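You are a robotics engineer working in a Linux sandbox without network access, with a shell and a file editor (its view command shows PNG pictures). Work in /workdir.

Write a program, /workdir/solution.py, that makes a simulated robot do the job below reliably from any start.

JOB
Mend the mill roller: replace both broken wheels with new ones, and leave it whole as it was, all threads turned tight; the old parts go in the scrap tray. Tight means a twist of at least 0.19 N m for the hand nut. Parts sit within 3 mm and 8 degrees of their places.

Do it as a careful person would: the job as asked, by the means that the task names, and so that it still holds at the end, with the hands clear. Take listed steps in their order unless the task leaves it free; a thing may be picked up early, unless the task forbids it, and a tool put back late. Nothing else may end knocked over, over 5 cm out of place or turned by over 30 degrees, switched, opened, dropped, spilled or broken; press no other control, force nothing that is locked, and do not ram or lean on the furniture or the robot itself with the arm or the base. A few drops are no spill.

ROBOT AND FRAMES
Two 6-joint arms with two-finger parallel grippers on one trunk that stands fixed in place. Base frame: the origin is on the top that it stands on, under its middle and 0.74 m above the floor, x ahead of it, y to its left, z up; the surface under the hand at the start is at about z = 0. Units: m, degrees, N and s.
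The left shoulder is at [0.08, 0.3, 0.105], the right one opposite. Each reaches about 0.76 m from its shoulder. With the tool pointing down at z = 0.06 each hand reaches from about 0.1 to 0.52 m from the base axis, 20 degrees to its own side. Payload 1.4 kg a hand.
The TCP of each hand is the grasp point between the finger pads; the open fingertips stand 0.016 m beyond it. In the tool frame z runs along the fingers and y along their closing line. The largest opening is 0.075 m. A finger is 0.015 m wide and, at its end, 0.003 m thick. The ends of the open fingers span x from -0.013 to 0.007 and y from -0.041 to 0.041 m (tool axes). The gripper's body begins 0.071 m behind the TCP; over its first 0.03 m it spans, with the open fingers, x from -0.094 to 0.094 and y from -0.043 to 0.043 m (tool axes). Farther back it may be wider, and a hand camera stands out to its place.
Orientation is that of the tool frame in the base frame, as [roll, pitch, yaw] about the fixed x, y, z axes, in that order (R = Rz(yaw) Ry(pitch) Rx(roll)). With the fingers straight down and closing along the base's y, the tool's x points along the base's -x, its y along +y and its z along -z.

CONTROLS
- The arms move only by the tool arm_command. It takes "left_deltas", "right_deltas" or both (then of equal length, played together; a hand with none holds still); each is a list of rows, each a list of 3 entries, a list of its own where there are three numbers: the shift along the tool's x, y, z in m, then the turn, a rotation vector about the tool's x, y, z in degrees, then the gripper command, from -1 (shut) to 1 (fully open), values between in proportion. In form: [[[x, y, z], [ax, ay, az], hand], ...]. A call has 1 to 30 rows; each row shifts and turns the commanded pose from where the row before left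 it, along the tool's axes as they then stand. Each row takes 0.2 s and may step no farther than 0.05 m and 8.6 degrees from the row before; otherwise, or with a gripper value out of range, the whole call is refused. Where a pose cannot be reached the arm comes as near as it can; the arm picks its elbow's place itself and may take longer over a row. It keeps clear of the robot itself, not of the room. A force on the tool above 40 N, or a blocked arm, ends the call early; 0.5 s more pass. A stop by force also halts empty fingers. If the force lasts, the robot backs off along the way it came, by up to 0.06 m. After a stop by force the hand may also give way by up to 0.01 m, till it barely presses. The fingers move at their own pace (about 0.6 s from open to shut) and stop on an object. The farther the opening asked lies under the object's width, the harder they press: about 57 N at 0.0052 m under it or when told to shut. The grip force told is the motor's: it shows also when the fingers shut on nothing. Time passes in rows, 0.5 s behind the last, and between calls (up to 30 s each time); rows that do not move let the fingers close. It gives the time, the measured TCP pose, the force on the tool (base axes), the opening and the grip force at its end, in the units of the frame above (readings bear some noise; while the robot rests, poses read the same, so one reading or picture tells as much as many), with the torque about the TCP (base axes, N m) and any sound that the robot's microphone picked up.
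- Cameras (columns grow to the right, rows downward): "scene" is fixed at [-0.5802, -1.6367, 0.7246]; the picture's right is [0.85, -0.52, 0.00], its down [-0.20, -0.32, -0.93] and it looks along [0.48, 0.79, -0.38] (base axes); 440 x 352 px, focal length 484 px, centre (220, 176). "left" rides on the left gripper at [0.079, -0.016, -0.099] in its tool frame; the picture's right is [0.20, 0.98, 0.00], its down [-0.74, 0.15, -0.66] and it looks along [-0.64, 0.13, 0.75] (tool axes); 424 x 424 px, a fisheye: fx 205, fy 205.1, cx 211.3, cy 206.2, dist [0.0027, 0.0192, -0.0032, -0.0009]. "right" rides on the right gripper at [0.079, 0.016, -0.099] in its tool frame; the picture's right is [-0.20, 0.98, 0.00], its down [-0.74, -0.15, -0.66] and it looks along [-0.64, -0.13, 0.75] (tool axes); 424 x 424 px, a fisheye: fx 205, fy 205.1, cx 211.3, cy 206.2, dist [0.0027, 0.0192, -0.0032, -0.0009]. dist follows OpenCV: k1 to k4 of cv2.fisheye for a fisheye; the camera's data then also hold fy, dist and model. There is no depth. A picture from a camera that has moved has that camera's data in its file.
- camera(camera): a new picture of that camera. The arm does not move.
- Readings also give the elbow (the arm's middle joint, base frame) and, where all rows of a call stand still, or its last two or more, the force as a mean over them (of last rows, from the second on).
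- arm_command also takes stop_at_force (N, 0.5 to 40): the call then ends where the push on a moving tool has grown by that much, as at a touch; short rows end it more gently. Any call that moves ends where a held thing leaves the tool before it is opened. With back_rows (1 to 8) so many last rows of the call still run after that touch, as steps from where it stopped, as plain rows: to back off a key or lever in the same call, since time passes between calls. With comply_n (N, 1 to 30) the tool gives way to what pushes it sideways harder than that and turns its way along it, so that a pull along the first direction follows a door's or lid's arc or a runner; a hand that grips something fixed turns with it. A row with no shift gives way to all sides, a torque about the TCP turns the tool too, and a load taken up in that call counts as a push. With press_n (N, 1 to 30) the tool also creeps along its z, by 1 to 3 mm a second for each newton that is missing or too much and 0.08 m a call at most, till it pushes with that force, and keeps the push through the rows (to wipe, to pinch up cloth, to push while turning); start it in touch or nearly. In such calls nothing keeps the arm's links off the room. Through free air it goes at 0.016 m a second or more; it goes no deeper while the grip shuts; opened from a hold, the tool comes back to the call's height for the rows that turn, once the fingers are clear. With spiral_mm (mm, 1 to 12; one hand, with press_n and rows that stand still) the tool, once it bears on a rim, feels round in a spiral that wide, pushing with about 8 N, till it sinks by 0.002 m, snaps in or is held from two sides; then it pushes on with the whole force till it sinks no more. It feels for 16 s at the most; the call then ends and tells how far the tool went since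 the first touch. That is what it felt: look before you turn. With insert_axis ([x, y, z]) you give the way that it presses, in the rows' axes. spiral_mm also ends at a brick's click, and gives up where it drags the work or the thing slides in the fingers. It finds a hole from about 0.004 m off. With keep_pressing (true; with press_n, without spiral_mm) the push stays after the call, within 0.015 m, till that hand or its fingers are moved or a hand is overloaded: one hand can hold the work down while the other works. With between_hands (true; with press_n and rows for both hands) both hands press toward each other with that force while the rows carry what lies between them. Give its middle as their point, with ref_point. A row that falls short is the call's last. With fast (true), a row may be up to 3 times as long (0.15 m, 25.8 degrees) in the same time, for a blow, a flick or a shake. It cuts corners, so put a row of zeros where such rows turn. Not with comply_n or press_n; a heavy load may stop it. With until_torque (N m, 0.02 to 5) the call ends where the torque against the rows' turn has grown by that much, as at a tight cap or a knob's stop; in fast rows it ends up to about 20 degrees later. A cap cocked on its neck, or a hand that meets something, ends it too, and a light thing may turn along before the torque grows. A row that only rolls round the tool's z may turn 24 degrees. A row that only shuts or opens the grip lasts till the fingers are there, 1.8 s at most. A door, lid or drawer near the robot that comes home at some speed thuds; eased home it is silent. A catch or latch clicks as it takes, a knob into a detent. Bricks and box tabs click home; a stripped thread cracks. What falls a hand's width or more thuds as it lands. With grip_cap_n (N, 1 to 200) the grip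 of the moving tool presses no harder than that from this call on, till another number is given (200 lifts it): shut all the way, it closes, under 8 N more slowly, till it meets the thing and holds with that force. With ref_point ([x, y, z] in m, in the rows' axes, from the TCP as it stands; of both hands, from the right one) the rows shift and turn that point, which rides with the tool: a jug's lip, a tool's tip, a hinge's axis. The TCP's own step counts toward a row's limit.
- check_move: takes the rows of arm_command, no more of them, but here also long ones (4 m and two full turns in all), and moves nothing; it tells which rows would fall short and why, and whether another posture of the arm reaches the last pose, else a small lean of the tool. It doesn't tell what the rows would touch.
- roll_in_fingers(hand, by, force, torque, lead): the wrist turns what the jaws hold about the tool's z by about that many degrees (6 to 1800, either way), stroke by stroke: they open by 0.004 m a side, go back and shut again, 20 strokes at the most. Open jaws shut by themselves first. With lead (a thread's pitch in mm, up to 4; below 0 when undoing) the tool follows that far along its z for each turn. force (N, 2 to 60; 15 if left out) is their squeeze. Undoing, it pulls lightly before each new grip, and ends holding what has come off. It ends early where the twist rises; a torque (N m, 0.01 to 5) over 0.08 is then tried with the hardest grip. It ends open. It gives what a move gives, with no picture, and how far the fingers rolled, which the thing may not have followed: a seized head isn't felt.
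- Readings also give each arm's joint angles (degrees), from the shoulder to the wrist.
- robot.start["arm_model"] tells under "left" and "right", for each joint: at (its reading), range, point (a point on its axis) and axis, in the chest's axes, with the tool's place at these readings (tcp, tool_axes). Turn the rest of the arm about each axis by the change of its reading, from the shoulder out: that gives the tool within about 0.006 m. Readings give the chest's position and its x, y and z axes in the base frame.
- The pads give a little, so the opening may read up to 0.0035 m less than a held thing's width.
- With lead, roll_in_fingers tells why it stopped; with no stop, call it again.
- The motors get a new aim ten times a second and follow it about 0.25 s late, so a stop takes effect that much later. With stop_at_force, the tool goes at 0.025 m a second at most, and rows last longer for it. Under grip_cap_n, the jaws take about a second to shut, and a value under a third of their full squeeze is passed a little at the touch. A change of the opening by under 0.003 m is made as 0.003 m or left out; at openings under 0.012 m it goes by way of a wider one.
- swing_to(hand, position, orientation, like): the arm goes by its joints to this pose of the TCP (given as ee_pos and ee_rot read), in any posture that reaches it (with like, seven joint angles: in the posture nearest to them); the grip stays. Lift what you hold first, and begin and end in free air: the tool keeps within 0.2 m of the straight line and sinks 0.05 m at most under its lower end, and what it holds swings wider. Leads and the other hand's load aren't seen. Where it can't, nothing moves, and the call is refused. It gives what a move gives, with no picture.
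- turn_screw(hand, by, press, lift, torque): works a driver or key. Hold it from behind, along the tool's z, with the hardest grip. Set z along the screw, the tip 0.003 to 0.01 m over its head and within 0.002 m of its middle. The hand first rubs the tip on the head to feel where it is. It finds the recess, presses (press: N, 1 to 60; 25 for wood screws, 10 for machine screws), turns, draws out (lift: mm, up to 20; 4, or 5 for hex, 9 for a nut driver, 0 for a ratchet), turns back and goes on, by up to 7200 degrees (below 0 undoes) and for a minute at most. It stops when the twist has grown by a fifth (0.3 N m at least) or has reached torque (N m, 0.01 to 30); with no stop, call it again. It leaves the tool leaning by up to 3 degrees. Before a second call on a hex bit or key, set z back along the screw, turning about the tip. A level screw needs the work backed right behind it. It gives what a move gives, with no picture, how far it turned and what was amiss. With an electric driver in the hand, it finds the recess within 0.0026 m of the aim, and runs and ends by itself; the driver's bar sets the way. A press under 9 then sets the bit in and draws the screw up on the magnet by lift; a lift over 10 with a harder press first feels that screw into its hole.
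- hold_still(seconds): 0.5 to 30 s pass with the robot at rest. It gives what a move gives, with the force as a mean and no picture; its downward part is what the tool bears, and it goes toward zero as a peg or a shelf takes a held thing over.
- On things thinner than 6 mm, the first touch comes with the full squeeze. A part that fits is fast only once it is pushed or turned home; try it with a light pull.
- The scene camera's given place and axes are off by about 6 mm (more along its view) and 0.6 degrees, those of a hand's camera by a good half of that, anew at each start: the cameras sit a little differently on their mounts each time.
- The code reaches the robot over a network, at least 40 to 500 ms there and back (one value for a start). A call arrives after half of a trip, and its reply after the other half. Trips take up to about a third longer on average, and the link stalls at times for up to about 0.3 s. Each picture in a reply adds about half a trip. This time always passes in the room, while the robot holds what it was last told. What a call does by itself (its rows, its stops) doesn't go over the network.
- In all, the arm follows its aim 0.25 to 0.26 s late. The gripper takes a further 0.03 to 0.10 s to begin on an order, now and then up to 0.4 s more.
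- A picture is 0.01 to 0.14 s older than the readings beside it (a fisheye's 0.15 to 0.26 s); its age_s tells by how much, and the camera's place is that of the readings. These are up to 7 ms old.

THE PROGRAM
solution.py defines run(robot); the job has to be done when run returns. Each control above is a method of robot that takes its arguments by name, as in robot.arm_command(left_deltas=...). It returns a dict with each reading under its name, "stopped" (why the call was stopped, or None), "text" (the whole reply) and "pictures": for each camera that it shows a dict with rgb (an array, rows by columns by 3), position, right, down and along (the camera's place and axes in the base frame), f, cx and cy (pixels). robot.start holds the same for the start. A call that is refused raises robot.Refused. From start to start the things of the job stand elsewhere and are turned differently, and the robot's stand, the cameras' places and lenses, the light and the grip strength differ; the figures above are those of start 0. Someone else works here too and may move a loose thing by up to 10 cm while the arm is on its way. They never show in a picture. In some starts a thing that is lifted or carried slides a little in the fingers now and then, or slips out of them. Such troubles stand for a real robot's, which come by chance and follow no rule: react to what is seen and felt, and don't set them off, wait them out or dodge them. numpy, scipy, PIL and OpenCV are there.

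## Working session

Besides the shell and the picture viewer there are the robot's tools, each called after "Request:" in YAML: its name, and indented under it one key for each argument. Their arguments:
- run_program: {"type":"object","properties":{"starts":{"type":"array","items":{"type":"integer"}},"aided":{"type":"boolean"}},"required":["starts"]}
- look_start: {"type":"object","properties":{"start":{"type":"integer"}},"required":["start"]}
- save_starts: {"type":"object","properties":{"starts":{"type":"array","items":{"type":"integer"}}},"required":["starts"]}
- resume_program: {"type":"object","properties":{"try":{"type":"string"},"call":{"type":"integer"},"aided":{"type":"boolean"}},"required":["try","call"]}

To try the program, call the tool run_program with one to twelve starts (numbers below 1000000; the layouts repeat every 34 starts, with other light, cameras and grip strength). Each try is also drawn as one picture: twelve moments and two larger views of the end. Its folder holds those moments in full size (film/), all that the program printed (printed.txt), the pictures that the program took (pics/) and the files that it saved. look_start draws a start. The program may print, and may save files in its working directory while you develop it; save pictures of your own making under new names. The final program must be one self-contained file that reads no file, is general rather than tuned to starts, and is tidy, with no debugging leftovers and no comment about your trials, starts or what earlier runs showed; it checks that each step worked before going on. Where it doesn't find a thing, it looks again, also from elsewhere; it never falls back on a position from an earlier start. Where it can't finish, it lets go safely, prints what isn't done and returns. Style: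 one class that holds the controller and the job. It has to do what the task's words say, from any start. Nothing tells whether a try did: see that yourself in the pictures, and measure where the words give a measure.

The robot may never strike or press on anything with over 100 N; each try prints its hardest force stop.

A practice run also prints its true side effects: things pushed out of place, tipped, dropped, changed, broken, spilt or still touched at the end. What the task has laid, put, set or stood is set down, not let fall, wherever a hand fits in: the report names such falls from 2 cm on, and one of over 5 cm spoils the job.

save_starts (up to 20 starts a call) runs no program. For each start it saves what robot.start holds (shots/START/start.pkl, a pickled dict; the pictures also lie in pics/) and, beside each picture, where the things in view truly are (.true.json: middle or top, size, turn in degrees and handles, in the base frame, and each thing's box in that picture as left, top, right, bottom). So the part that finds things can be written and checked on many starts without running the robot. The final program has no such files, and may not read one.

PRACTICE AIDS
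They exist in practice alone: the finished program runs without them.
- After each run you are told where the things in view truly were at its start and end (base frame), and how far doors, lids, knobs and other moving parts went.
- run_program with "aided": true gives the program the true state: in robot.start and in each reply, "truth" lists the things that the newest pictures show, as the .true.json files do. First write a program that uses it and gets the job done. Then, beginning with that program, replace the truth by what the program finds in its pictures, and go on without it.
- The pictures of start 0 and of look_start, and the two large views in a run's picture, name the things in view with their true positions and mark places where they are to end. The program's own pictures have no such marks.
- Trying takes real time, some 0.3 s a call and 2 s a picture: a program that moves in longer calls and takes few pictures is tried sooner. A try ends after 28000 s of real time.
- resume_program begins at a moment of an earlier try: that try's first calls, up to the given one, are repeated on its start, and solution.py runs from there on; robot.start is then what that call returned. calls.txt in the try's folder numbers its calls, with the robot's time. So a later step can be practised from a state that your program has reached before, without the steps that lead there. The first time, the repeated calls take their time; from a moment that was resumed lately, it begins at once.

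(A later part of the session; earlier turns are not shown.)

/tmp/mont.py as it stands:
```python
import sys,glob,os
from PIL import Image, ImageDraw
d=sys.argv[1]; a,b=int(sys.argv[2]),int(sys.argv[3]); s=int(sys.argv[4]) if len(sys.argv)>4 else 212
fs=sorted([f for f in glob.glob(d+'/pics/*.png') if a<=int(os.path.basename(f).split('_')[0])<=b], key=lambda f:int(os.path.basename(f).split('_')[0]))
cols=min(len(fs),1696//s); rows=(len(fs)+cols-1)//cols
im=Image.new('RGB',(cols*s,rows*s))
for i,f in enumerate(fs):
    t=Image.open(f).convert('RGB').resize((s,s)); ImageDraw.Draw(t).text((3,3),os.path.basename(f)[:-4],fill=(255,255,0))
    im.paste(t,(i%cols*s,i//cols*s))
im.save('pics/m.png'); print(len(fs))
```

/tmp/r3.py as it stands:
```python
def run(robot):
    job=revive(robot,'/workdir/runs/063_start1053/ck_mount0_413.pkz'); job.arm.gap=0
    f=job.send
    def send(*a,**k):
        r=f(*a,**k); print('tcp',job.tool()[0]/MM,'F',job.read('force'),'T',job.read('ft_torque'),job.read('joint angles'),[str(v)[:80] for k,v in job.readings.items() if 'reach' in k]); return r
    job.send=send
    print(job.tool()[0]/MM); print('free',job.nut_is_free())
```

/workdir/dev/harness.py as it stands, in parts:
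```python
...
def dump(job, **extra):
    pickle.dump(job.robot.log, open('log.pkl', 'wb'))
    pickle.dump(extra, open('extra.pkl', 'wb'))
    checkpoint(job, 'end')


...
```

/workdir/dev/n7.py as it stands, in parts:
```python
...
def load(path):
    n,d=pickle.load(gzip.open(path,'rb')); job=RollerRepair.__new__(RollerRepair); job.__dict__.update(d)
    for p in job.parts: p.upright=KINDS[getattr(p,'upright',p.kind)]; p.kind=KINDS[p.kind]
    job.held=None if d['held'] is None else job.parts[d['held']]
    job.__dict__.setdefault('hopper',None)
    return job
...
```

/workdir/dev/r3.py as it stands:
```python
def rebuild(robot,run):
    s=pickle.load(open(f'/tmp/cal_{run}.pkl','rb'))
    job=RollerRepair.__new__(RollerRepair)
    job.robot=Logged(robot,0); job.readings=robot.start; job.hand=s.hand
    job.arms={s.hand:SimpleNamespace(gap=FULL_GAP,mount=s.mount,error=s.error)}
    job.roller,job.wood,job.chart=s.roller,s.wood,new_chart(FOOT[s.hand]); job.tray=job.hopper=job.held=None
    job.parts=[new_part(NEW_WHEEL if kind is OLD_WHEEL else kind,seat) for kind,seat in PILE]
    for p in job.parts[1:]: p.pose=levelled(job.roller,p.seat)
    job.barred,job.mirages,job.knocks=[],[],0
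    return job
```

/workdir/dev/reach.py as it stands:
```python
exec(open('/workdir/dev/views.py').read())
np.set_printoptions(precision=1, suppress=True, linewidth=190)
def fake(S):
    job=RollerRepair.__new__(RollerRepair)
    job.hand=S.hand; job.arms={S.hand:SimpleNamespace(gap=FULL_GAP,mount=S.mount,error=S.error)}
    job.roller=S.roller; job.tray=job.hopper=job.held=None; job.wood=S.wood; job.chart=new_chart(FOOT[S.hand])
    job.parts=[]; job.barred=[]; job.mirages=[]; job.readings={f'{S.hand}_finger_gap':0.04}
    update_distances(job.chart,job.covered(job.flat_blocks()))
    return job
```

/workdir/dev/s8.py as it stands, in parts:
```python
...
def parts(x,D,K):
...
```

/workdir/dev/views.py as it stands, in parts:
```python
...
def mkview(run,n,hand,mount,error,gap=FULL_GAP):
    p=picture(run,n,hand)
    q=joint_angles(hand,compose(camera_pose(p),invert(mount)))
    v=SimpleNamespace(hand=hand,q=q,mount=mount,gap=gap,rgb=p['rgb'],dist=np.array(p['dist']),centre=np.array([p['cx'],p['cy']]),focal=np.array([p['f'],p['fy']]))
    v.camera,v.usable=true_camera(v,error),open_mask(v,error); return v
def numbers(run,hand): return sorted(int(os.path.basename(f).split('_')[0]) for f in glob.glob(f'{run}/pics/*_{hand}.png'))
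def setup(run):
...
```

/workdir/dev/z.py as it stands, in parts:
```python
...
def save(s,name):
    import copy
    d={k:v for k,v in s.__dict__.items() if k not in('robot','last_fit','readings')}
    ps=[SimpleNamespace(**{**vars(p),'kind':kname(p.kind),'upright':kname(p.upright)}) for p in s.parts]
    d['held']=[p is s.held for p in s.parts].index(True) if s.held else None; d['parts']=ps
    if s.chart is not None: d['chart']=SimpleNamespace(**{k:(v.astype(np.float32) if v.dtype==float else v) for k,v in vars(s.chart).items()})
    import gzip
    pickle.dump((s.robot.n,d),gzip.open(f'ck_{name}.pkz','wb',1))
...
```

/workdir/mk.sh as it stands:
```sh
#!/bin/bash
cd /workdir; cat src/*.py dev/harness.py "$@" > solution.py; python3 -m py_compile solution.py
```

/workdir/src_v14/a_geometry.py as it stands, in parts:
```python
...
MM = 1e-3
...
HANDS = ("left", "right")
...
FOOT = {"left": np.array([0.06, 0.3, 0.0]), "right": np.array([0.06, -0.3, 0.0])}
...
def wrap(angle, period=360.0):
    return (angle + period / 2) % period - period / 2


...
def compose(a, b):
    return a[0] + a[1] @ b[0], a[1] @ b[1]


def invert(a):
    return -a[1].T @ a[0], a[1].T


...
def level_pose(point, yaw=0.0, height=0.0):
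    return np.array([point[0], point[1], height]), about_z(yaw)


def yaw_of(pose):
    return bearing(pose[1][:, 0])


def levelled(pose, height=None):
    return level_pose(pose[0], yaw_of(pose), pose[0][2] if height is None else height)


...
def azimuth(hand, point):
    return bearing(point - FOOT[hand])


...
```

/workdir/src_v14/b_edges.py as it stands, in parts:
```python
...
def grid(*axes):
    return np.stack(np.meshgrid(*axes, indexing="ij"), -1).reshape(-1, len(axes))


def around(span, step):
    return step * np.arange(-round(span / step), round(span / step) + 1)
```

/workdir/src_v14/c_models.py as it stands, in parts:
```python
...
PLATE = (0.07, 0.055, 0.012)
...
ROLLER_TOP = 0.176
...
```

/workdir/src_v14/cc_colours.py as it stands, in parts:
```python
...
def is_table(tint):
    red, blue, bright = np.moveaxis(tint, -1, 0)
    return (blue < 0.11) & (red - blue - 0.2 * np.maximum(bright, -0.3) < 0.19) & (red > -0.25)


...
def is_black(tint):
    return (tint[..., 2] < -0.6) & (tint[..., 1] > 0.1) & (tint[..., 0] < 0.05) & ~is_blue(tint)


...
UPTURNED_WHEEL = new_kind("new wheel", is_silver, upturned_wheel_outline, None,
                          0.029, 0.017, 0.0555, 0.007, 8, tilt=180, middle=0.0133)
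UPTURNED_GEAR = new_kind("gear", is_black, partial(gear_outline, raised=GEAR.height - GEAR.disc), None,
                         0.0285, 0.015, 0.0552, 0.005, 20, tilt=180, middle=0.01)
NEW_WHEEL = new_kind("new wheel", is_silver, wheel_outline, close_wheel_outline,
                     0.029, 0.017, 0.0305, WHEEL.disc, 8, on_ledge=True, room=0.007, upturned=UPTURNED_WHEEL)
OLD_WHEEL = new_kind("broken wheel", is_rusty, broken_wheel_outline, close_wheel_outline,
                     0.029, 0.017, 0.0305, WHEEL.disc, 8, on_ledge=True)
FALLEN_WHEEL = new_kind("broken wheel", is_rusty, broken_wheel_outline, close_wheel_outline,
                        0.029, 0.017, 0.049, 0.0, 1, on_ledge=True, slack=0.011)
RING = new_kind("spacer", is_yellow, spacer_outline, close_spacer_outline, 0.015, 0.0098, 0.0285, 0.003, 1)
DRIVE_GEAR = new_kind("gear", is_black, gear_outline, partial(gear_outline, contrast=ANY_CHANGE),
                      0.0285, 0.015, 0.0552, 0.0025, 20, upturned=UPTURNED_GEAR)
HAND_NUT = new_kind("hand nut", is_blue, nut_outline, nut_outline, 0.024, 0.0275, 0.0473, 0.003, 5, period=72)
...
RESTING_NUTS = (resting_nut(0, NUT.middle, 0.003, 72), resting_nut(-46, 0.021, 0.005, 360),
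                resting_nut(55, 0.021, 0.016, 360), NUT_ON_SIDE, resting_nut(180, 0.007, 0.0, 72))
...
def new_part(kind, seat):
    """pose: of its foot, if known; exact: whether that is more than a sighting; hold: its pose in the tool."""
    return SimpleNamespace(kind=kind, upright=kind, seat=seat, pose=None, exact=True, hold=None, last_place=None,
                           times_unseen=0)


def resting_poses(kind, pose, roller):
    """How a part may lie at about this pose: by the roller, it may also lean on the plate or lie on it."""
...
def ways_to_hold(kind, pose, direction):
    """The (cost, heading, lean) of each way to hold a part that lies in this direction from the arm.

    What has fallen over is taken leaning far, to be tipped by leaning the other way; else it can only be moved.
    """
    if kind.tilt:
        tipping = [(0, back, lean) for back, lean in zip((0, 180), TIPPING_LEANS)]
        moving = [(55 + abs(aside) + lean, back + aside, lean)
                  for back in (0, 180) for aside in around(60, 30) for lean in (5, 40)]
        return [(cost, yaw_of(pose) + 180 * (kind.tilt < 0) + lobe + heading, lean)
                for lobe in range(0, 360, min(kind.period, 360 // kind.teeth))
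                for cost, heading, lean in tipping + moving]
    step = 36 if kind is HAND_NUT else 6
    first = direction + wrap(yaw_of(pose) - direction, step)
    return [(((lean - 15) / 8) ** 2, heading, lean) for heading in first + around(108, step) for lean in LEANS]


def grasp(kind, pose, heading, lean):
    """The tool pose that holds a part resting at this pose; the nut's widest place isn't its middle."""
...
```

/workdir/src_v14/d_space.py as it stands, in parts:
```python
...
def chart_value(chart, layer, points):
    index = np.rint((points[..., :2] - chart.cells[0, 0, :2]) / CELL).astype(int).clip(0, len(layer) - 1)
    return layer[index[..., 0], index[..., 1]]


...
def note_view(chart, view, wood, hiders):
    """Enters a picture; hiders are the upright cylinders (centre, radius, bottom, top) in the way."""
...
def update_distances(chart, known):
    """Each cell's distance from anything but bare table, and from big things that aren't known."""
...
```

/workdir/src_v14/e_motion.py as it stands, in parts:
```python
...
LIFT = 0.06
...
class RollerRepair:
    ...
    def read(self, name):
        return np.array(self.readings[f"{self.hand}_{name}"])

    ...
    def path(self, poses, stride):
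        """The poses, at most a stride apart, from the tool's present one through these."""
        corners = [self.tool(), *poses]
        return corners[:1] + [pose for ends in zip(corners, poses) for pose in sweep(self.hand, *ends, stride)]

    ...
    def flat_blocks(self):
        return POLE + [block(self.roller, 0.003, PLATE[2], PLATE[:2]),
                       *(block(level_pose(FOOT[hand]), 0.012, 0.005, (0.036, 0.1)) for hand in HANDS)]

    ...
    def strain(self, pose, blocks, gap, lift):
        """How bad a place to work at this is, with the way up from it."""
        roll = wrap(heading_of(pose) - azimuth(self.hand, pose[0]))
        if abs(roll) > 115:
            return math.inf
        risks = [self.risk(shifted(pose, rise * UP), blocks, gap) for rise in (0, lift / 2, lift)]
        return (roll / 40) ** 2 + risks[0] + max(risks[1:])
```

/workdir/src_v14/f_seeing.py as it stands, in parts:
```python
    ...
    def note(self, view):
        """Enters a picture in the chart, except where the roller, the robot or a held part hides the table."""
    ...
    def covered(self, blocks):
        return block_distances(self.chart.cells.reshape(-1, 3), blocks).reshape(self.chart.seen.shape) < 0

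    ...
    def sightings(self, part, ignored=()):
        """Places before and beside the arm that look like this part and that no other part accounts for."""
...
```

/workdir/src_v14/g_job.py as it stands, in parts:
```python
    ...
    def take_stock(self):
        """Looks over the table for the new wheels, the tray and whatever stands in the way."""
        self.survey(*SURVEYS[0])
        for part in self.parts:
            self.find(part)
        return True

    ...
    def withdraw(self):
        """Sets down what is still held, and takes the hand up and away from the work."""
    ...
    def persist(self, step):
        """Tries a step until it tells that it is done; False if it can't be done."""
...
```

```bash
cd /workdir && cat > /tmp/map.py <<'E'
exec(open('/workdir/dev/reach.py').read())
import time
run=sys.argv[1]
S=setup(run); job=fake(S); print(S.roller[0]/MM,yaw_of(S.roller))
job.parts=[new_part(NEW_WHEEL,0.08),new_part(RING,0.0965)]
for p in job.parts: p.pose=levelled(job.roller,p.seat)
kinds=dict(wheel=NEW_WHEEL,upw=UPTURNED_WHEEL,gear=DRIVE_GEAR,upg=UPTURNED_GEAR,ring=RING,old=FALLEN_WHEEL,nut=HAND_NUT,nut55=RESTING_NUTS[2],nut180=RESTING_NUTS[4])
if len(sys.argv)>2: kinds={k:kinds[k] for k in sys.argv[2].split(',')}
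rng=np.random.default_rng(0)
xs=around(0.14,0.02); out={}
for name,kind in kinds.items():
    rows=[]
    for x in xs[::-1]:
        r=''
        for y in xs[::-1]:
            pose=level_pose(job.roller[0]+[x,y,0],rng.uniform(0,360))
            if math.hypot(x,y)<0.03+kind.radius: r+=' '; continue
            local=compose(invert(job.roller),pose)[0][:2]; beyond=(np.abs(local)-PLATE[:2]).max()
            ps=resting_poses(kind,pose,job.roller)
            pose=ps[0] if np.linalg.norm(np.maximum(np.abs(local)-PLATE[:2],0))>kind.radius-0.003 else ps[1] if beyond>0 else ps[2]
            blocks=job.blocks(); best=math.inf
            for cost,*way in sorted(ways_to_hold(kind,pose,azimuth(job.hand,pose[0])),key=lambda w:w[0]+abs(wrap(w[1]-azimuth(job.hand,pose[0])))/100):
                best=min(best,job.strain(grasp(kind,pose,*way),blocks,kind.opening,LIFT))
                if best<30: break
            r+='.' if best<30 else '+' if best<1000 else '#'
        rows.append(r)
    out[name]=rows
print('  '.join(f'{k:15s}' for k in out))
for i in range(len(xs)): print('  '.join(out[k][i] for k in out))
print('  '.join(f'{"".join(v).count("#"):<15d}' for v in out.values()))
E
(python3 /tmp/map.py runs/093_start102013 > /tmp/m1.txt &  python3 /tmp/map.py runs/093_start102000 > /tmp/m2.txt; wait); cat /tmp/m1.txt /tmp/m2.txt
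```

```text
[ 216.9 -150.7    0. ] 90.62599403895722
wheel            upw              gear             upg              ring             old              nut              nut55            nut180         
...............  ...............  ...............  ...............  ...............  ...............  ...............  ...............  ...............
...............  ...............  ...............  ...............  ...............  ...............  ...............  ...............  ...............
...............  ...............  ...............  ...............  ...............  ...............  ...............  ...............  ...............
...............  ...............  ...............  ...............  ...............  ...............  ...............  ...............  .....#####.....
...............  ...............  ...............  ...............  ...............  ...............  ...............  ...............  ...............
.....     .....  .....     .....  .....     .....  .....     .....  ......   ......  .....     .....  ......   ......  ....##   ......  .....#   ......
.....     .....  ....#     .....  .....     .....  .....     .....  .....     .....  .....     .....  .....     .....  ....#     .....  ....#     .....
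.....     .....  ....#     .....  .....     .....  .....     .....  .....     .....  .....     .....  .....     .....  ....#     .....  .....     .....
.....     .....  .....     .....  .....     .....  .....     .....  .....     .....  .....     .....  .....     .....  ....#     .....  ..#..     .....
.....     .....  .....     .....  .....     .....  .....     .....  ......   ......  .....     +....  ......   ......  .....#   #.....  ......   #.....
...............  ..........#.#..  ............#..  ............#..  ...............  ............+..  ............#..  ..........#####  ..........###..
...............  ..........+##..  ..........#....  ..........+#...  ...............  ...............  ..........+...+  ........+#..#.#  .........#+##..
.............##  ........+.##+##  .........++..##  ........++#.###  .............##  .........+#.+##  ..........+.+##  ........+.#####  ........#######
..........#####  .........######  ..........#####  ..........#####  ..........#####  ..........#####  .........######  .........######  .........######
..........#####  .........######  ..........#####  ..........#####  .........######  ..........#####  ..........#####  ........#######  .........######
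12               22               14               16               13               13               14               33               34             
[ 237.9 -195.8    0. ] -90.35207184941864
wheel            upw              gear             upg              ring             old              nut              nut55            nut180         
...............  ...............  ...............  ...............  ...............  ...............  ...............  ...............  ...............
...............  ...............  ...............  ...............  ...............  ...............  ...............  ...............  ...............
...............  ...............  ...............  ...............  ...............  ...............  ...............  ...............  ...............
...............  ...............  ...............  ...............  ...............  ...............  ...............  ...............  .....#####.....
...............  ...............  ...............  ...............  ...............  ...............  ...............  ......#........  ......+#.......
.....     .....  .....     .....  .....     .....  .....     .....  ......   ......  .....     .....  .....+   ......  ....##   ......  .....#   ......
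.....     .....  ....#     .....  .....     .....  .....     .....  .....     .....  .....     .....  .....     .....  ....#     .....  ....#     .....
.....     .....  .....     .....  .....     .....  .....     .....  .....     .....  .....     .....  .....     .....  .....     .....  .....     .....
.....     .....  .....     .....  .....     .....  .....     .....  .....     .....  .....     .....  .....     .....  .....     .....  ..#..     .....
.....     .....  .....     .....  .....     .....  .....     .....  ......   ......  .....     .....  ......   #.....  ......   .#....  ......   +.....
...............  ........####...  ........+#.....  ........##.#...  .........##....  ........##.....  ........###....  ........#####+#  ........+####.+
...............  ........##+####  ........##.#...  ........##+##..  .........++#...  ........##+#+..  ........##+#+..  .......########  .......#####...
............###  ......#+##.####  ........##+####  ......+########  ........+...###  .......+#######  .......###+####  ......#.#######  .......########
........#######  .......########  ........#######  .......########  ........#######  ........#######  ........#######  .......########  .......########
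.......########  ......#########  ........#######  .......########  .......########  ........#######  .......########  ......#########  .......########
18               35               24               31               21               26               29               44               42             
```

```bash
cd /workdir && python3 - <<'E'
import re
f='src/cc_colours.py'; s=open(f).read()
a='''        moving = [(55 + abs(aside) + lean, back + aside, lean)
                  for back in (0, 180) for aside in around(60, 30) for lean in (5, 40)]
'''
b='''        moving = [(60 + abs(aside) + abs(lean - 5), back + aside, lean)
                  for back in (0, 180) for aside in around(60, 30) for lean in (-25, -15, -5, 5, 20, 40)]
'''
assert a in s; open(f,'w').write(s.replace(a,b))
E
python3 /tmp/r.py | awk '$3<1000 || NR<4'; (python3 /tmp/map.py runs/093_start102013 upw,upg,nut55,nut180 > /tmp/m1.txt &  python3 /tmp/map.py runs/093_start102000 upw,upg,nut55,nut180 > /tmp/m2.txt; wait); cat /tmp/m1.txt /tmp/m2.txt
```

```text
[ 216.9 -150.7    0. ] 90.62599403895722
180 [241.2 -61.4  -1.1] 40.477515890339376 0.9990511190524731
az 52.79747434022327
(70, -15) 29 margin 16 known 0 (block r3 top12, sphere [  4. -39.  14.   2.]) own 86
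(85, -15) 6 margin 19 known 7 (block r12 top158, sphere [ 80.  16. -99.  22.]) own 92
(100, -15) 17 margin 22 known 2 (block r3 top12, sphere [ 4. 39. 14.  2.]) own 104
[ 216.9 -150.7    0. ] 90.62599403895722
upw              upg              nut55            nut180         
...............  ...............  ...............  ...............
...............  ...............  ...............  ...............
...............  ...............  ...............  ...............
...............  ...............  ...............  ...............
...............  ...............  ...............  ...............
.....     .....  .....     .....  .....#   ......  ......   ......
.....     .....  .....     .....  .....     .....  .....     .....
.....     .....  .....     .....  .....     .....  .....     .....
.....     .....  .....     .....  .....     .....  .....     .....
.....     .....  .....     .....  ......   #.....  ......   ......
...............  ...............  ..........#....  ............+..
.............+#  ..........+....  .........+##.##  ..........+...+
..........#+.##  .........+#.###  ..........#####  .........##+###
..........#####  ..........#####  ..........#####  ..........#####
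..........#####  ..........#####  .........######  .........######
14               14               23               16             
[ 237.9 -195.8    0. ] -90.35207184941864
upw              upg              nut55            nut180         
...............  ...............  ...............  ...............
...............  ...............  ...............  ...............
...............  ...............  ...............  ...............
...............  ...............  ...............  ...............
...............  ...............  ...............  ...............
.....     .....  .....     .....  .....#   ......  ......   ......
.....     .....  .....     .....  .....     .....  .....     .....
.....     .....  .....     .....  ....#     .....  .....     .....
.....     .....  .....     .....  .....     .....  .....     .....
.....     .....  .....     .....  ......   #.....  ......   #+....
........+#+....  ........##.....  ........####...  ........###.+..
........##.##..  ........##+##..  ........####.##  ........#####..
.......###+####  .......###+####  .......########  .......+#######
.......########  ........#######  .......########  .......########
.......########  .......########  ......#########  .......########
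28               28               38               32             
```

```bash
cd /workdir && cat > dev/w3.py <<'E'

def run(robot):
    job = rebuild(robot, '093_start102013')
    rebuilt = job.parts[::-1]
    for p in rebuilt[2:]: p.pose = None
    rebuilt[2].last_place = np.array([0.23, -0.07, 0])
    update_distances(job.chart, job.covered(job.flat_blocks()))
    job.take_stock()
    print([(p.kind.name, (p.pose[0] / MM).round()) for p in rebuilt])
    for count in range(3, 7):
        print(count, job.persist(partial(job.build_up, rebuilt[:count])), job.robot.n)
    job.withdraw()
E
./mk.sh dev/r3.py dev/w3.py; cat runs/093_start102018/printed.txt; python3 - <<'E'
L=[l.split() for l in open('/workdir/runs/093_start102018/calls.txt') if l[0].isdigit()]
for a,b in zip(L,L[1:]):
    if float(b[1])-float(a[1])>6.5: print(b,round(float(b[1])-float(a[1]),1))
E
```

```text
Trying again: the arm does not get to a pose
The roller is mended.
['282', '492.1', 's', 'arm_command'] 8.3
['290', '509.2', 's', 'arm_command'] 7.8
```

Request:
resume_program:
  try: "093_start102013"
  call: 410

```text
start 102013: the program ran to its end; ended at 935 s after 127 calls; force stops 5, the hardest at 46 N; side effects: none; picture: runs/094_start102013/film.png
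truly, at the start (base frame, m): crusher wheel middle [0.225, -0.15, 0.034], turned -90.0 degrees; spacer middle [0.225, -0.15, 0.048], turned -90.0 degrees; crusher wheel middle [0.225, -0.15, 0.061], turned -90.0 degrees; spacer middle [0.225, -0.15, 0.075], turned -90.0 degrees; crusher wheel middle [0.218, -0.016, 0.009], turned 90.0 degrees; spacer middle [0.225, -0.15, 0.101], turned -90.0 degrees; crusher wheel middle [0.275, 0.156, 0.009], turned 74.0 degrees; spacer middle [0.225, -0.15, 0.128], turned -90.0 degrees; drive gear middle [0.225, -0.15, 0.141], turned -90.0 degrees; hand nut middle [0.223, -0.15, 0.163], turned -90.0 degrees; broken wheel middle [0.225, -0.15, 0.088], turned -90.0 degrees; broken wheel middle [0.225, -0.15, 0.115], turned -90.0 degrees; scrap top [0.19, -0.45, 0.004], turned -90.0 degrees; apple mill hopper middle [0.5, 0.29, 0.072], turned -82.0 degrees; leaflet middle [0.447, -0.473, 0.133], turned -76.0 degrees; scrap tray middle [0.19, -0.45, 0.015], turned -90.0 degrees
truly, at the end (base frame, m): crusher wheel middle [0.225, -0.15, 0.035], turned -90.0 degrees; spacer middle [0.225, -0.15, 0.048], turned -90.0 degrees; crusher wheel middle [0.225, -0.15, 0.061], turned -90.0 degrees; spacer middle [0.225, -0.15, 0.075], turned -90.0 degrees; crusher wheel middle [0.225, -0.15, 0.115], turned 90.0 degrees; spacer middle [0.225, -0.15, 0.102], turned -90.0 degrees; crusher wheel middle [0.225, -0.15, 0.088], turned 90.0 degrees; spacer middle [0.225, -0.15, 0.128], turned -91.0 degrees; drive gear middle [0.312, -0.007, 0.008], turned -98.0 degrees; hand nut middle [0.378, -0.08, 0.014], turned 141.0 degrees; broken wheel middle [0.194, -0.414, 0.013], turned 156.0 degrees; broken wheel middle [0.193, -0.484, 0.013],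 turned 157.0 degrees; scrap top [0.19, -0.45, 0.004], turned -90.0 degrees; scrap tray middle [0.19, -0.45, 0.015], turned -90.0 degrees; apple mill hopper middle [0.5, 0.29, 0.072], turned -82.0 degrees; leaflet middle [0.447, -0.473, 0.133], turned -76.0 degrees
[('new wheel', array([ 217., -151.,   80.])), ('spacer', array([ 217., -151.,   96.])), ('new wheel', array([239., -65.,  12.])), ('spacer', array([127., -48.,  12.])), ('gear', array([ 674., -225.,   12.])), ('hand nut', array([372., -82.,  12.]))]
3 True 86
4 True 110
Trying again: stopped in row 30 (right hand): the force on the tool passed its limit at 45 N (the readings are from after the stop); the commanded pose is now the measured one
Trying again: stopped in row 13 (right hand): the force on the tool passed its limit at 46 N (the readings are from after the stop); the commanded pose is now the measured one
Trying again: stopped in row 10 (right hand): the force on the tool passed its limit at 46 N (the readings are from after the stop); the commanded pose is now the measured one
Giving up: the arm keeps meeting something
5 False 122
Giving up: the arm keeps meeting something
6 False 125
```

View /workdir/runs/093_start102018/film.png

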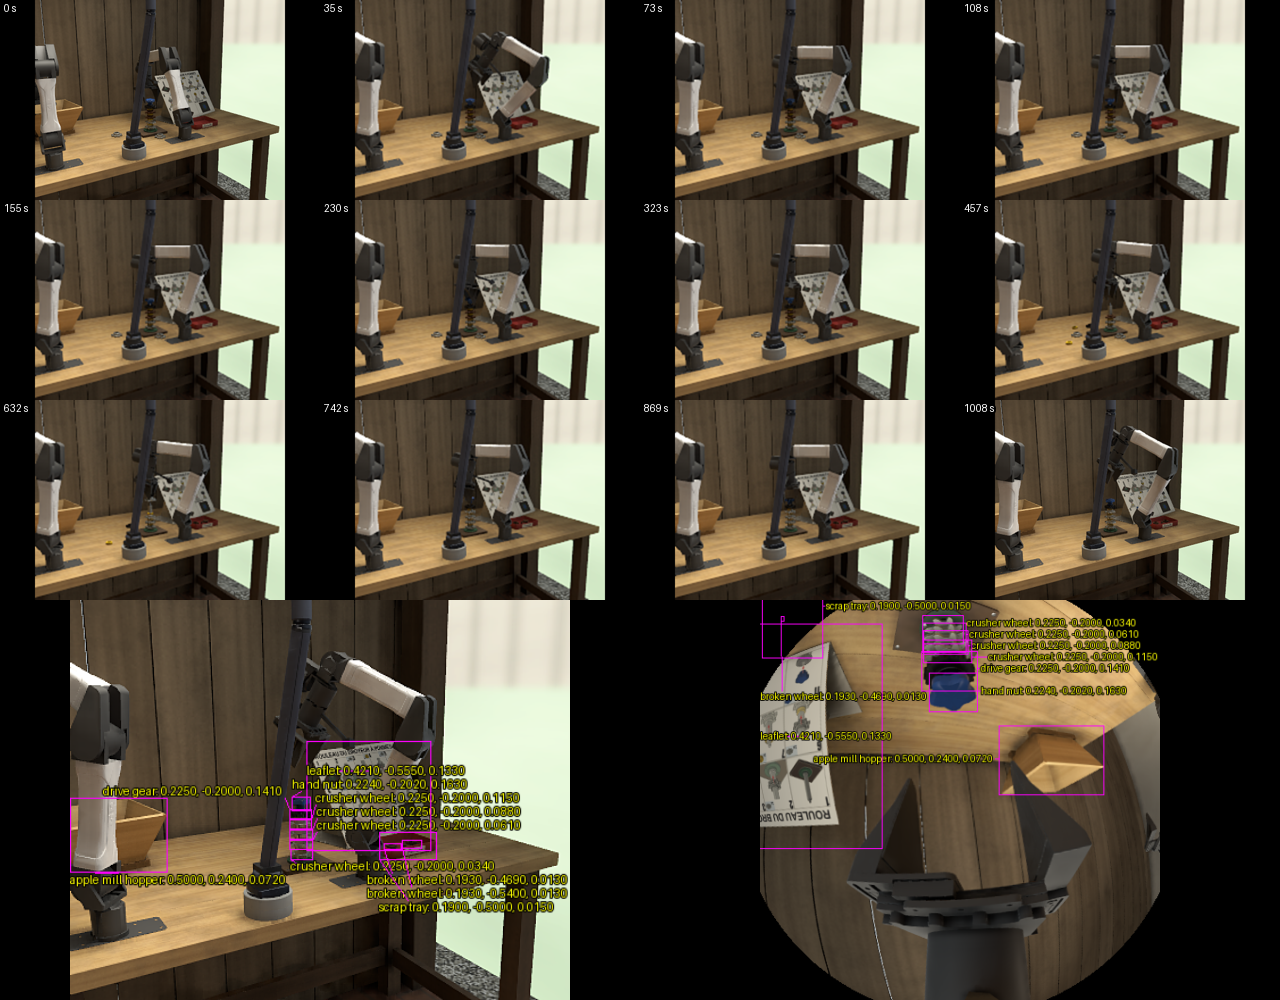

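```bash
cd /workdir && ls runs/094_start102013/pics | grep png | tr '\n' ' '; python3 /tmp/mont.py runs/094_start102013 0 30 420; tail -22 runs/094_start102013/calls.txt
```

```text
463_right.png 465_right.png 467_right.png 469_right.png 471_right.png 473_right.png 475_right.png 481_right.png 483_right.png 487_right.png 490_right.png 498_right.png 505_right.png 508_right.png 517_right.png 526_right.png 529_right.png 540_right.png 550_right.png 553_right.png 556_right.png 564_right.png 575_right.png 516 887.8 s arm_command
517 890.0 s arm_command
518 892.0 s arm_command
519 893.5 s arm_command
520 893.6 s camera
521 894.9 s arm_command
522 902.5 s arm_command
523 904.3 s arm_command
524 905.3 s arm_command
525 909.3 s arm_command
526 911.1 s arm_command
527 912.0 s arm_command
528 915.5 s arm_command
529 917.1 s arm_command
530 918.0 s arm_command
531 921.5 s arm_command
532 923.2 s arm_command
533 924.2 s arm_command
534 927.5 s arm_command
535 928.9 s arm_command
536 929.9 s arm_command
537 934.7 s arm_commandTraceback (most recent call last):
  File "/tmp/mont.py", line 5, in <module>
    cols=min(len(fs),1696//s); rows=(len(fs)+cols-1)//cols
                                    ~~~~~~~~~~~~~~~~^^~~~~
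ZeroDivisionError: integer division or modulo by zero
```

View /workdir/runs/094_start102013/film.png

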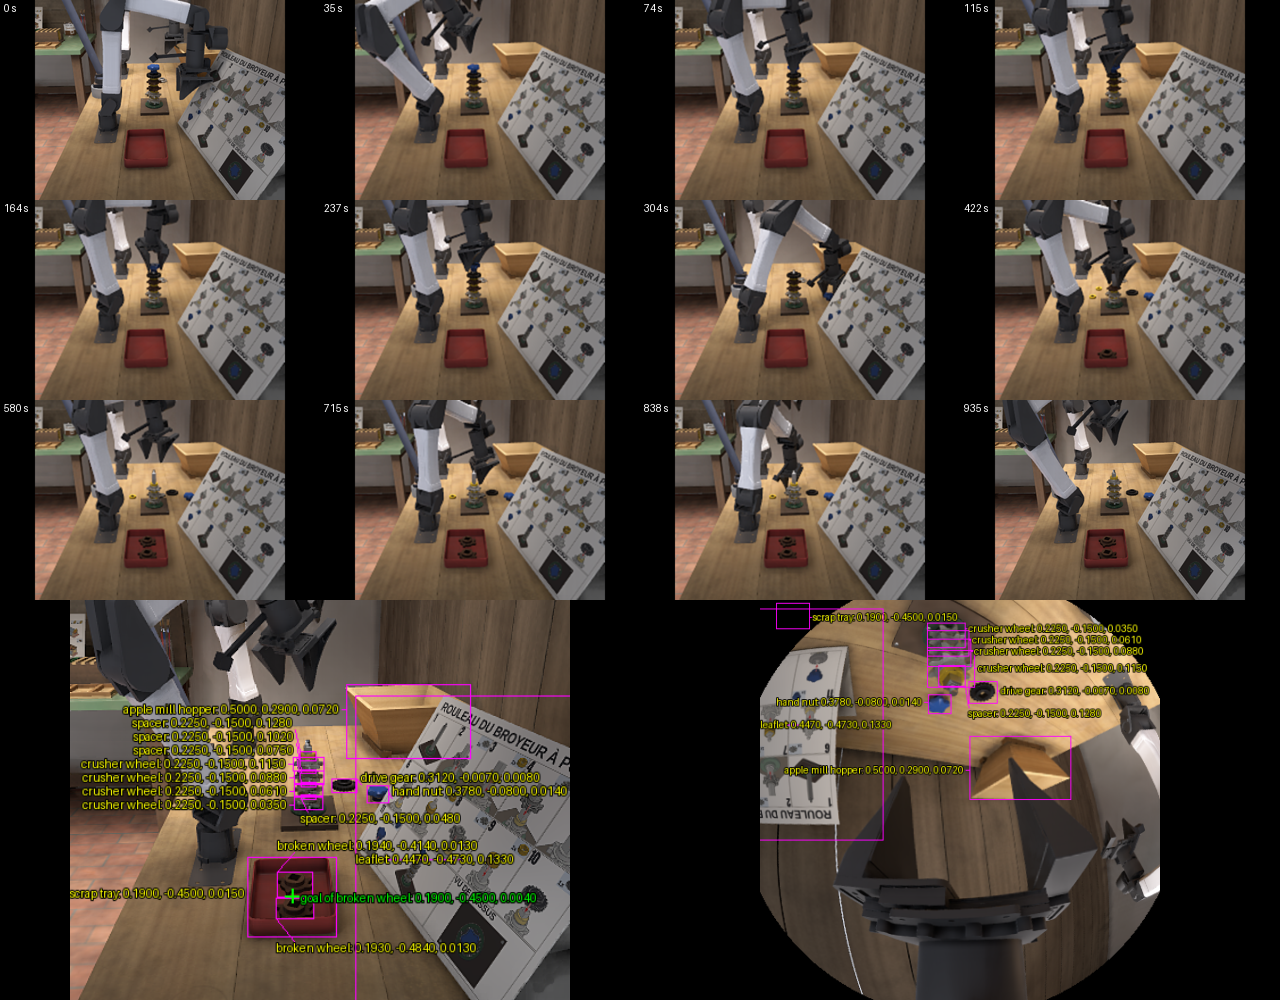

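```bash
cd /workdir && sed -n 1,50p src/cc_colours.py; cat > /tmp/c.py <<'E'
exec(open('/workdir/dev/reach.py').read())
np.set_printoptions(precision=2)
S=setup('runs/093_start102013'); job=fake(S)
for n in (463,465,467,469,471,473,475,481,483):
    job.note(mkview('runs/094_start102013',n,S.hand,S.mount,S.error))
g=new_part(DRIVE_GEAR,0)
print([ (p/MM).round() for p in job.sightings(g)])
c=job.chart
for p in ([0.304,-0.009,0],[0.674,-0.225,0]):
    pts=np.array(p)+grid(around(0.016,0.004),around(0.016,0.004),[0]); t=chart_value(c,c.tint,pts); print(np.percentile(t,[10,50,90],axis=0),is_black(t).mean())
im=np.zeros(c.seen.shape+(3,),np.uint8); im[c.seen]=(120,120,120); im[c.seen&is_table(c.tint)]=(200,160,100); im[c.seen&is_black(c.tint)]=(0,0,255); im[(c.open==0),1]//=2
Image.fromarray(im[::-1,::-1]).resize((680,680),0).save('pics/c.png')
E
python3 /tmp/c.py;  python3 /tmp/mont.py runs/094_start102013 463 483 330
```

```text
# ---------------------------------------------------------------- colours and kinds of parts

def log_colours(view):
    """Per pixel the logarithms of red/green, blue/green and green."""
    rgb = cv2.GaussianBlur(view.rgb.astype(np.float32), (0, 0), 0.8) + 8
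    return np.log(np.dstack([rgb[..., 0] / rgb[..., 1], rgb[..., 2] / rgb[..., 1], rgb[..., 1]]))


def wood_colour(views, error):
    """The colour of the table top, which fills most of what the camera sees steeply below it."""
    steep = [sight_lines(view, true_camera(view, error), all_pixels(view))[..., 2] < -0.7 for view in views]
    seen = np.concatenate([log_colours(view)[lens_mask(view) & mask] for view, mask in zip(views, steep)])
    colour = np.array([0.2, -0.37])
    for tolerance in (0.35, 0.2, 0.1):
        near = np.linalg.norm(seen[:, :2] - colour, axis=1) < tolerance
        colour = np.median(seen[near, :2], axis=0) if near.any() else colour
    return colour


def tints(view, wood):
    """The picture's colours relative to the table top's, which only looks paler where it is overexposed."""
    tint = log_colours(view) - [*wood, 0]
    glare = (view.rgb[..., 1] > 245) & (view.rgb[..., 2] < 215)
    tint[glare, :2] = tint[glare, :2].clip((0, -math.inf), 0)
    table = lens_mask(view) & (np.abs(tint[..., :2]) < 0.06).all(-1)
    return tint - [0, 0, np.median(tint[table, 2]) if table.any() else 5.0]


def is_table(tint):
    red, blue, bright = np.moveaxis(tint, -1, 0)
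    return (blue < 0.11) & (red - blue - 0.2 * np.maximum(bright, -0.3) < 0.19) & (red > -0.25)


def is_blue(tint):
    return tint[..., 1] - tint[..., 0] > 0.85


def is_red(tint):
    return tint[..., 0] > 0.4


def is_silver(tint):
    return (tint[..., 1] > 0.13) & (tint[..., 0] < 0.03) & (tint[..., 2] > -0.55) & ~is_blue(tint)


def is_yellow(tint):
    return (tint[..., 1] < -0.3) & (tint[..., 0] < 0.1)

[array([302., -10.,   9.]), array([ 670., -266.,    9.]), array([ 666., -208.,    9.])]
[[-0.15  0.12 -1.81]
 [-0.12  0.3  -1.46]
 [-0.04  0.34 -1.01]] 0.9259259259259259
[[-0.03  0.06 -1.44]
 [-0.02  0.11 -1.36]
 [ 0.01  0.13 -1.28]] 0.7283950617283951
9
```

View /workdir/pics/c.png

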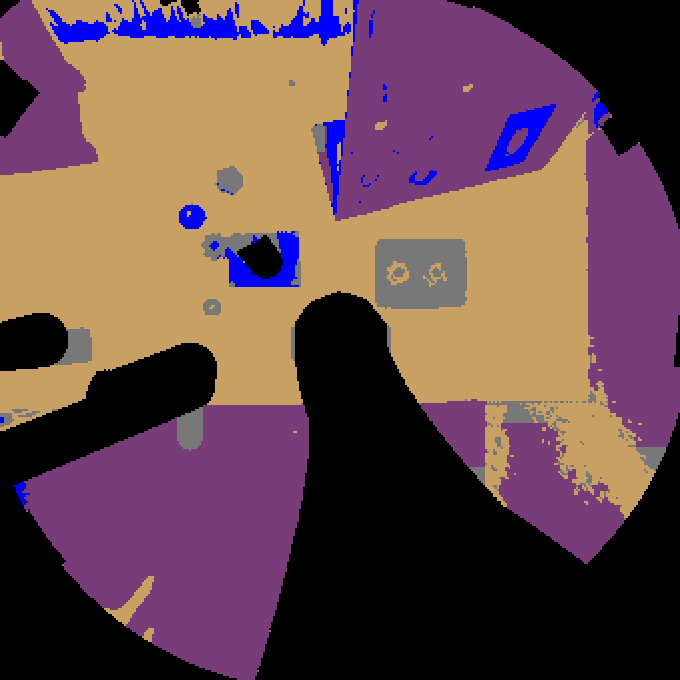

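View /workdir/pics/m.png

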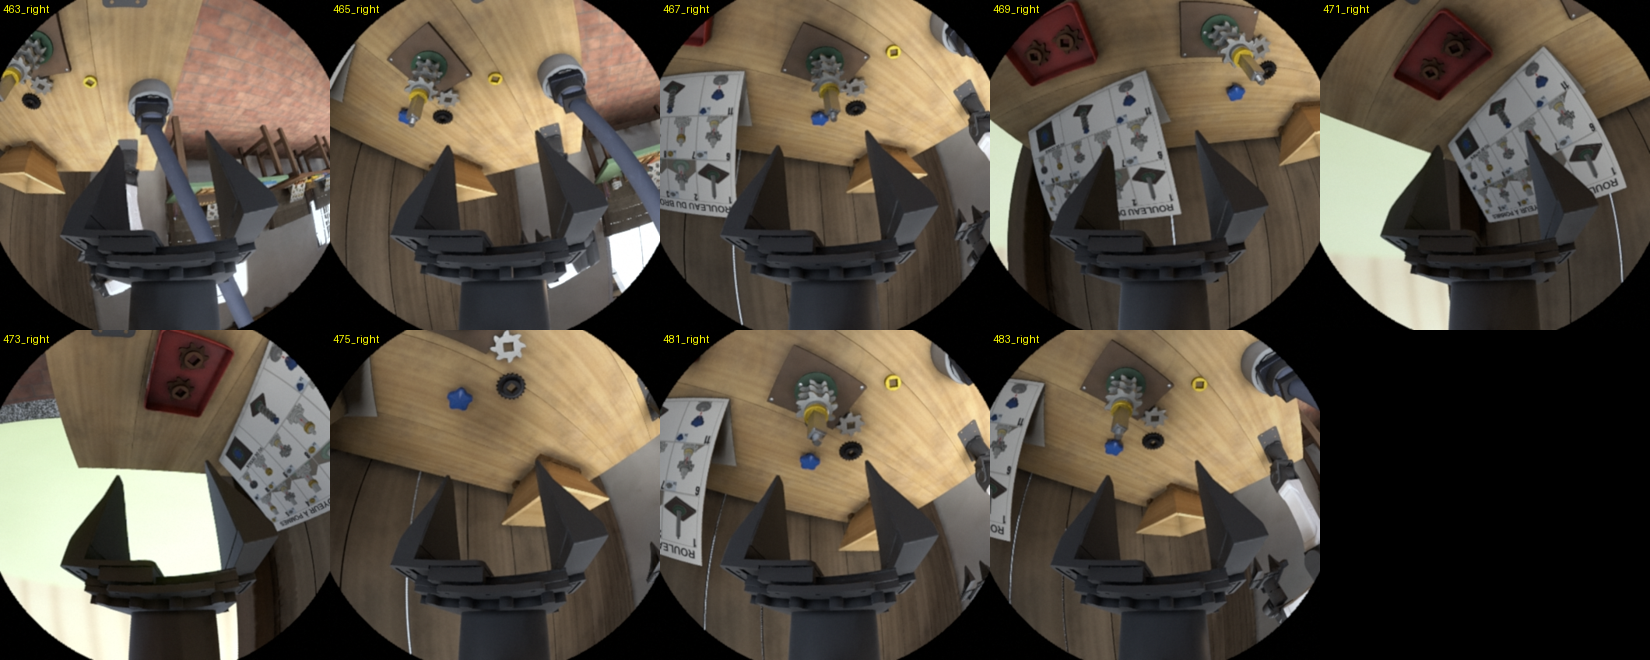

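```bash
cd /workdir && cat > /tmp/ch.py <<'E'
exec(open('/workdir/dev/reach.py').read())
import copy
for run in sys.argv[1:]:
    try: S=setup(run)
    except Exception as e: print(run,'no setup',e); continue
    job=fake(S); ns=numbers(run,S.hand); out=[]
    hiders=[(job.roller[0],0.034,0,ROLLER_TOP),(np.zeros(2),0.055,0,0.11),(np.array([-0.03,0]),0.05,0,0.3),*((FOOT[h],0.055,0,0.16 if h==S.hand else 0.3) for h in HANDS)]
    k=0
    for n in ns[2:24]:
        v=mkview(run,n,S.hand,S.mount,S.error)
        if compose(v.camera,invert(S.mount))[0][2]<0.2: break
        note_view(job.chart,v,job.wood,hiders); k+=1
        if k>=10:
            update_distances(job.chart,job.covered(job.flat_blocks())); c=copy.copy(job.chart)
            for a in ('tint','eyes','cells'): setattr(c,a,getattr(c,a).astype(np.float32))
            c.seen=c.seen.copy(); out.append(c)
    pickle.dump((out[1::2]+out[-1:],job.covered(job.flat_blocks()),S),open(f'/tmp/chart_{os.path.basename(run)}.pkl','wb'))
E
time (python3 /tmp/ch.py runs/092_* & python3 /tmp/ch.py runs/093_*; wait); du -sh /tmp/chart_* | tail -1; df -h /tmp | tail -1
```

```text
24M	/tmp/chart_093_start102019.pkl
/dev/vda        252G   14G   68G  18% /
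real	0m42.334s
user	1m18.932s
sys	0m1.620s
```

```bash
cd /workdir && cat > /tmp/ch2.py <<'E'
exec(open('/workdir/dev/reach.py').read())
ims=[]
for f in sorted(glob.glob('/tmp/chart_*.pkl')):
    cs,known,S=pickle.load(open(f,'rb')); job=fake(S); res={}
    for c in cs:
        job.chart=c
        for kind in (DRIVE_GEAR,OLD_WHEEL,RING,HAND_NUT):
            for p in job.sightings(new_part(kind,0)): res.setdefault(kind.name,set()).add(tuple((p[:2]*25).round().astype(int)*4))
    c=cs[-1]; t=c.seen&is_table(c.tint)&(c.cells[...,0]<0.5)&(c.cells[...,0]>0)&(np.linalg.norm(c.cells-FOOT[S.hand],axis=-1)<0.5)&(c.bare>0.01)
    w=c.seen&(c.cells[...,0]>0.68)&(np.abs(c.cells[...,1]+0.15)<0.05)
    print(f[11:-4],'table',np.percentile(c.tint[t,2],[0.3,2,10]).round(2).tolist(),'wall',np.percentile(c.tint[w,2],[10,50,90]).round(2).tolist() if w.any() else '',{k:[tuple(map(int,p)) for p in v] for k,v in res.items()})
    b=np.clip(160+c.tint[...,2]*100,0,255).astype(np.uint8)*c.seen; im=np.dstack([b]*3); im[c.seen&is_table(c.tint)&(c.tint[...,2]<-0.8),0]=200; im[c.open==0,2]=200
    ims.append(np.array(Image.fromarray(im[::-1,::-1][:230]).resize((280,190))))
Image.fromarray(np.vstack([np.hstack(ims[i:i+6]) for i in range(0,24,6)])).save('pics/c.png')
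E
python3 /tmp/ch2.py | sed -E 's/([0-9]\.[0-9]{2})[0-9]+/\1/g'
```

```text
092_start102001 table [-0.31, -0.18, -0.09] wall [-0.67, -0.52, -0.46] {'gear': [(68, -32), (68, -36), (68, -28), (64, -20)]}
092_start102005 table [-0.31, -0.19, -0.1] wall [-0.74, -0.61, 0.47] {}
092_start102007 table [-0.36, -0.23, -0.12] wall [-0.36, -0.33, -0.25] {'gear': [(56, -36)]}
092_start102010 table [-0.3, -0.19, -0.11] wall [-0.66, -0.58, -0.52] {'gear': [(64, -20)]}
092_start102012 table [-0.34, -0.22, -0.11] wall [0.09, 0.37, 0.38] {'gear': [(12, -40)]}
092_start102014 table [-1.21, -0.5, -0.18] wall [-0.53, -0.46, -0.41] {'gear': [(8, 52)]}
092_start102017 table [-0.66, -0.39, -0.12] wall [-0.41, -0.35, -0.28] {'broken wheel': [(-32, -12)]}
092_start102021 table [-0.33, -0.2, -0.09] wall [-0.79, -0.64, -0.49] {'gear': [(8, -40), (-8, 28)]}
092_start102025 table [-0.38, -0.24, -0.1] wall [-0.8, -0.55, -0.41] {'gear': [(68, -32), (-8, 28)]}
092_start102028 table [-0.4, -0.34, -0.27] wall [0.1, 0.3, 0.5] {}
092_start102032 table [-0.28, -0.18, -0.1] wall [-0.02, 0.31, 0.42] {}
092_start136002 table [-1.12, -0.6, -0.15] wall [-0.78, -0.72, -0.65] {}
093_start102000 table [-0.33, -0.2, -0.09] wall [-0.79, -0.63, -0.53] {'broken wheel': [(-8, 24)], 'gear': [(68, -28)]}
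093_start102003 table [-0.43, -0.25, -0.1] wall [-0.63, 0.38, 0.4] {'gear': [(-8, 28)]}
093_start102004 table [-0.34, -0.26, -0.16] wall [-1.05, 0.24, 0.3] {}
093_start102006 table [-0.34, -0.19, -0.08] wall [-0.72, -0.54, -0.44] {'gear': [(68, -20), (64, -16)]}
093_start102008 table [-0.37, -0.22, -0.11] wall [-0.77, -0.61, -0.4] {}
093_start102009 table [-0.35, -0.19, -0.09] wall [-0.75, -0.62, -0.55] {'gear': [(68, -28), (68, -32), (64, -28), (68, -16), (68, -20)]}
093_start102011 table [-0.37, -0.26, -0.16] wall [-0.89, -0.73, -0.64] {'gear': [(64, -24), (68, -24)], 'broken wheel': [(-8, 28)]}
093_start102013 table [-0.4, -0.26, -0.14] wall [-0.93, -0.78, -0.71] {'gear': [(68, -20)]}
093_start102015 table [-0.43, -0.19, -0.11] wall [-0.79, -0.65, 0.41] {'gear': [(68, -20)]}
093_start102016 table [-0.37, -0.26, -0.12] wall [-0.67, -0.53, 0.38] {'gear': [(12, -40)]}
093_start102018 table [-0.61, -0.22, -0.12] wall [-0.83, -0.68, -0.55] {'gear': [(68, -32)]}
093_start102019 table [-0.39, -0.23, -0.1] wall [-0.7, -0.55, -0.47] {}
```

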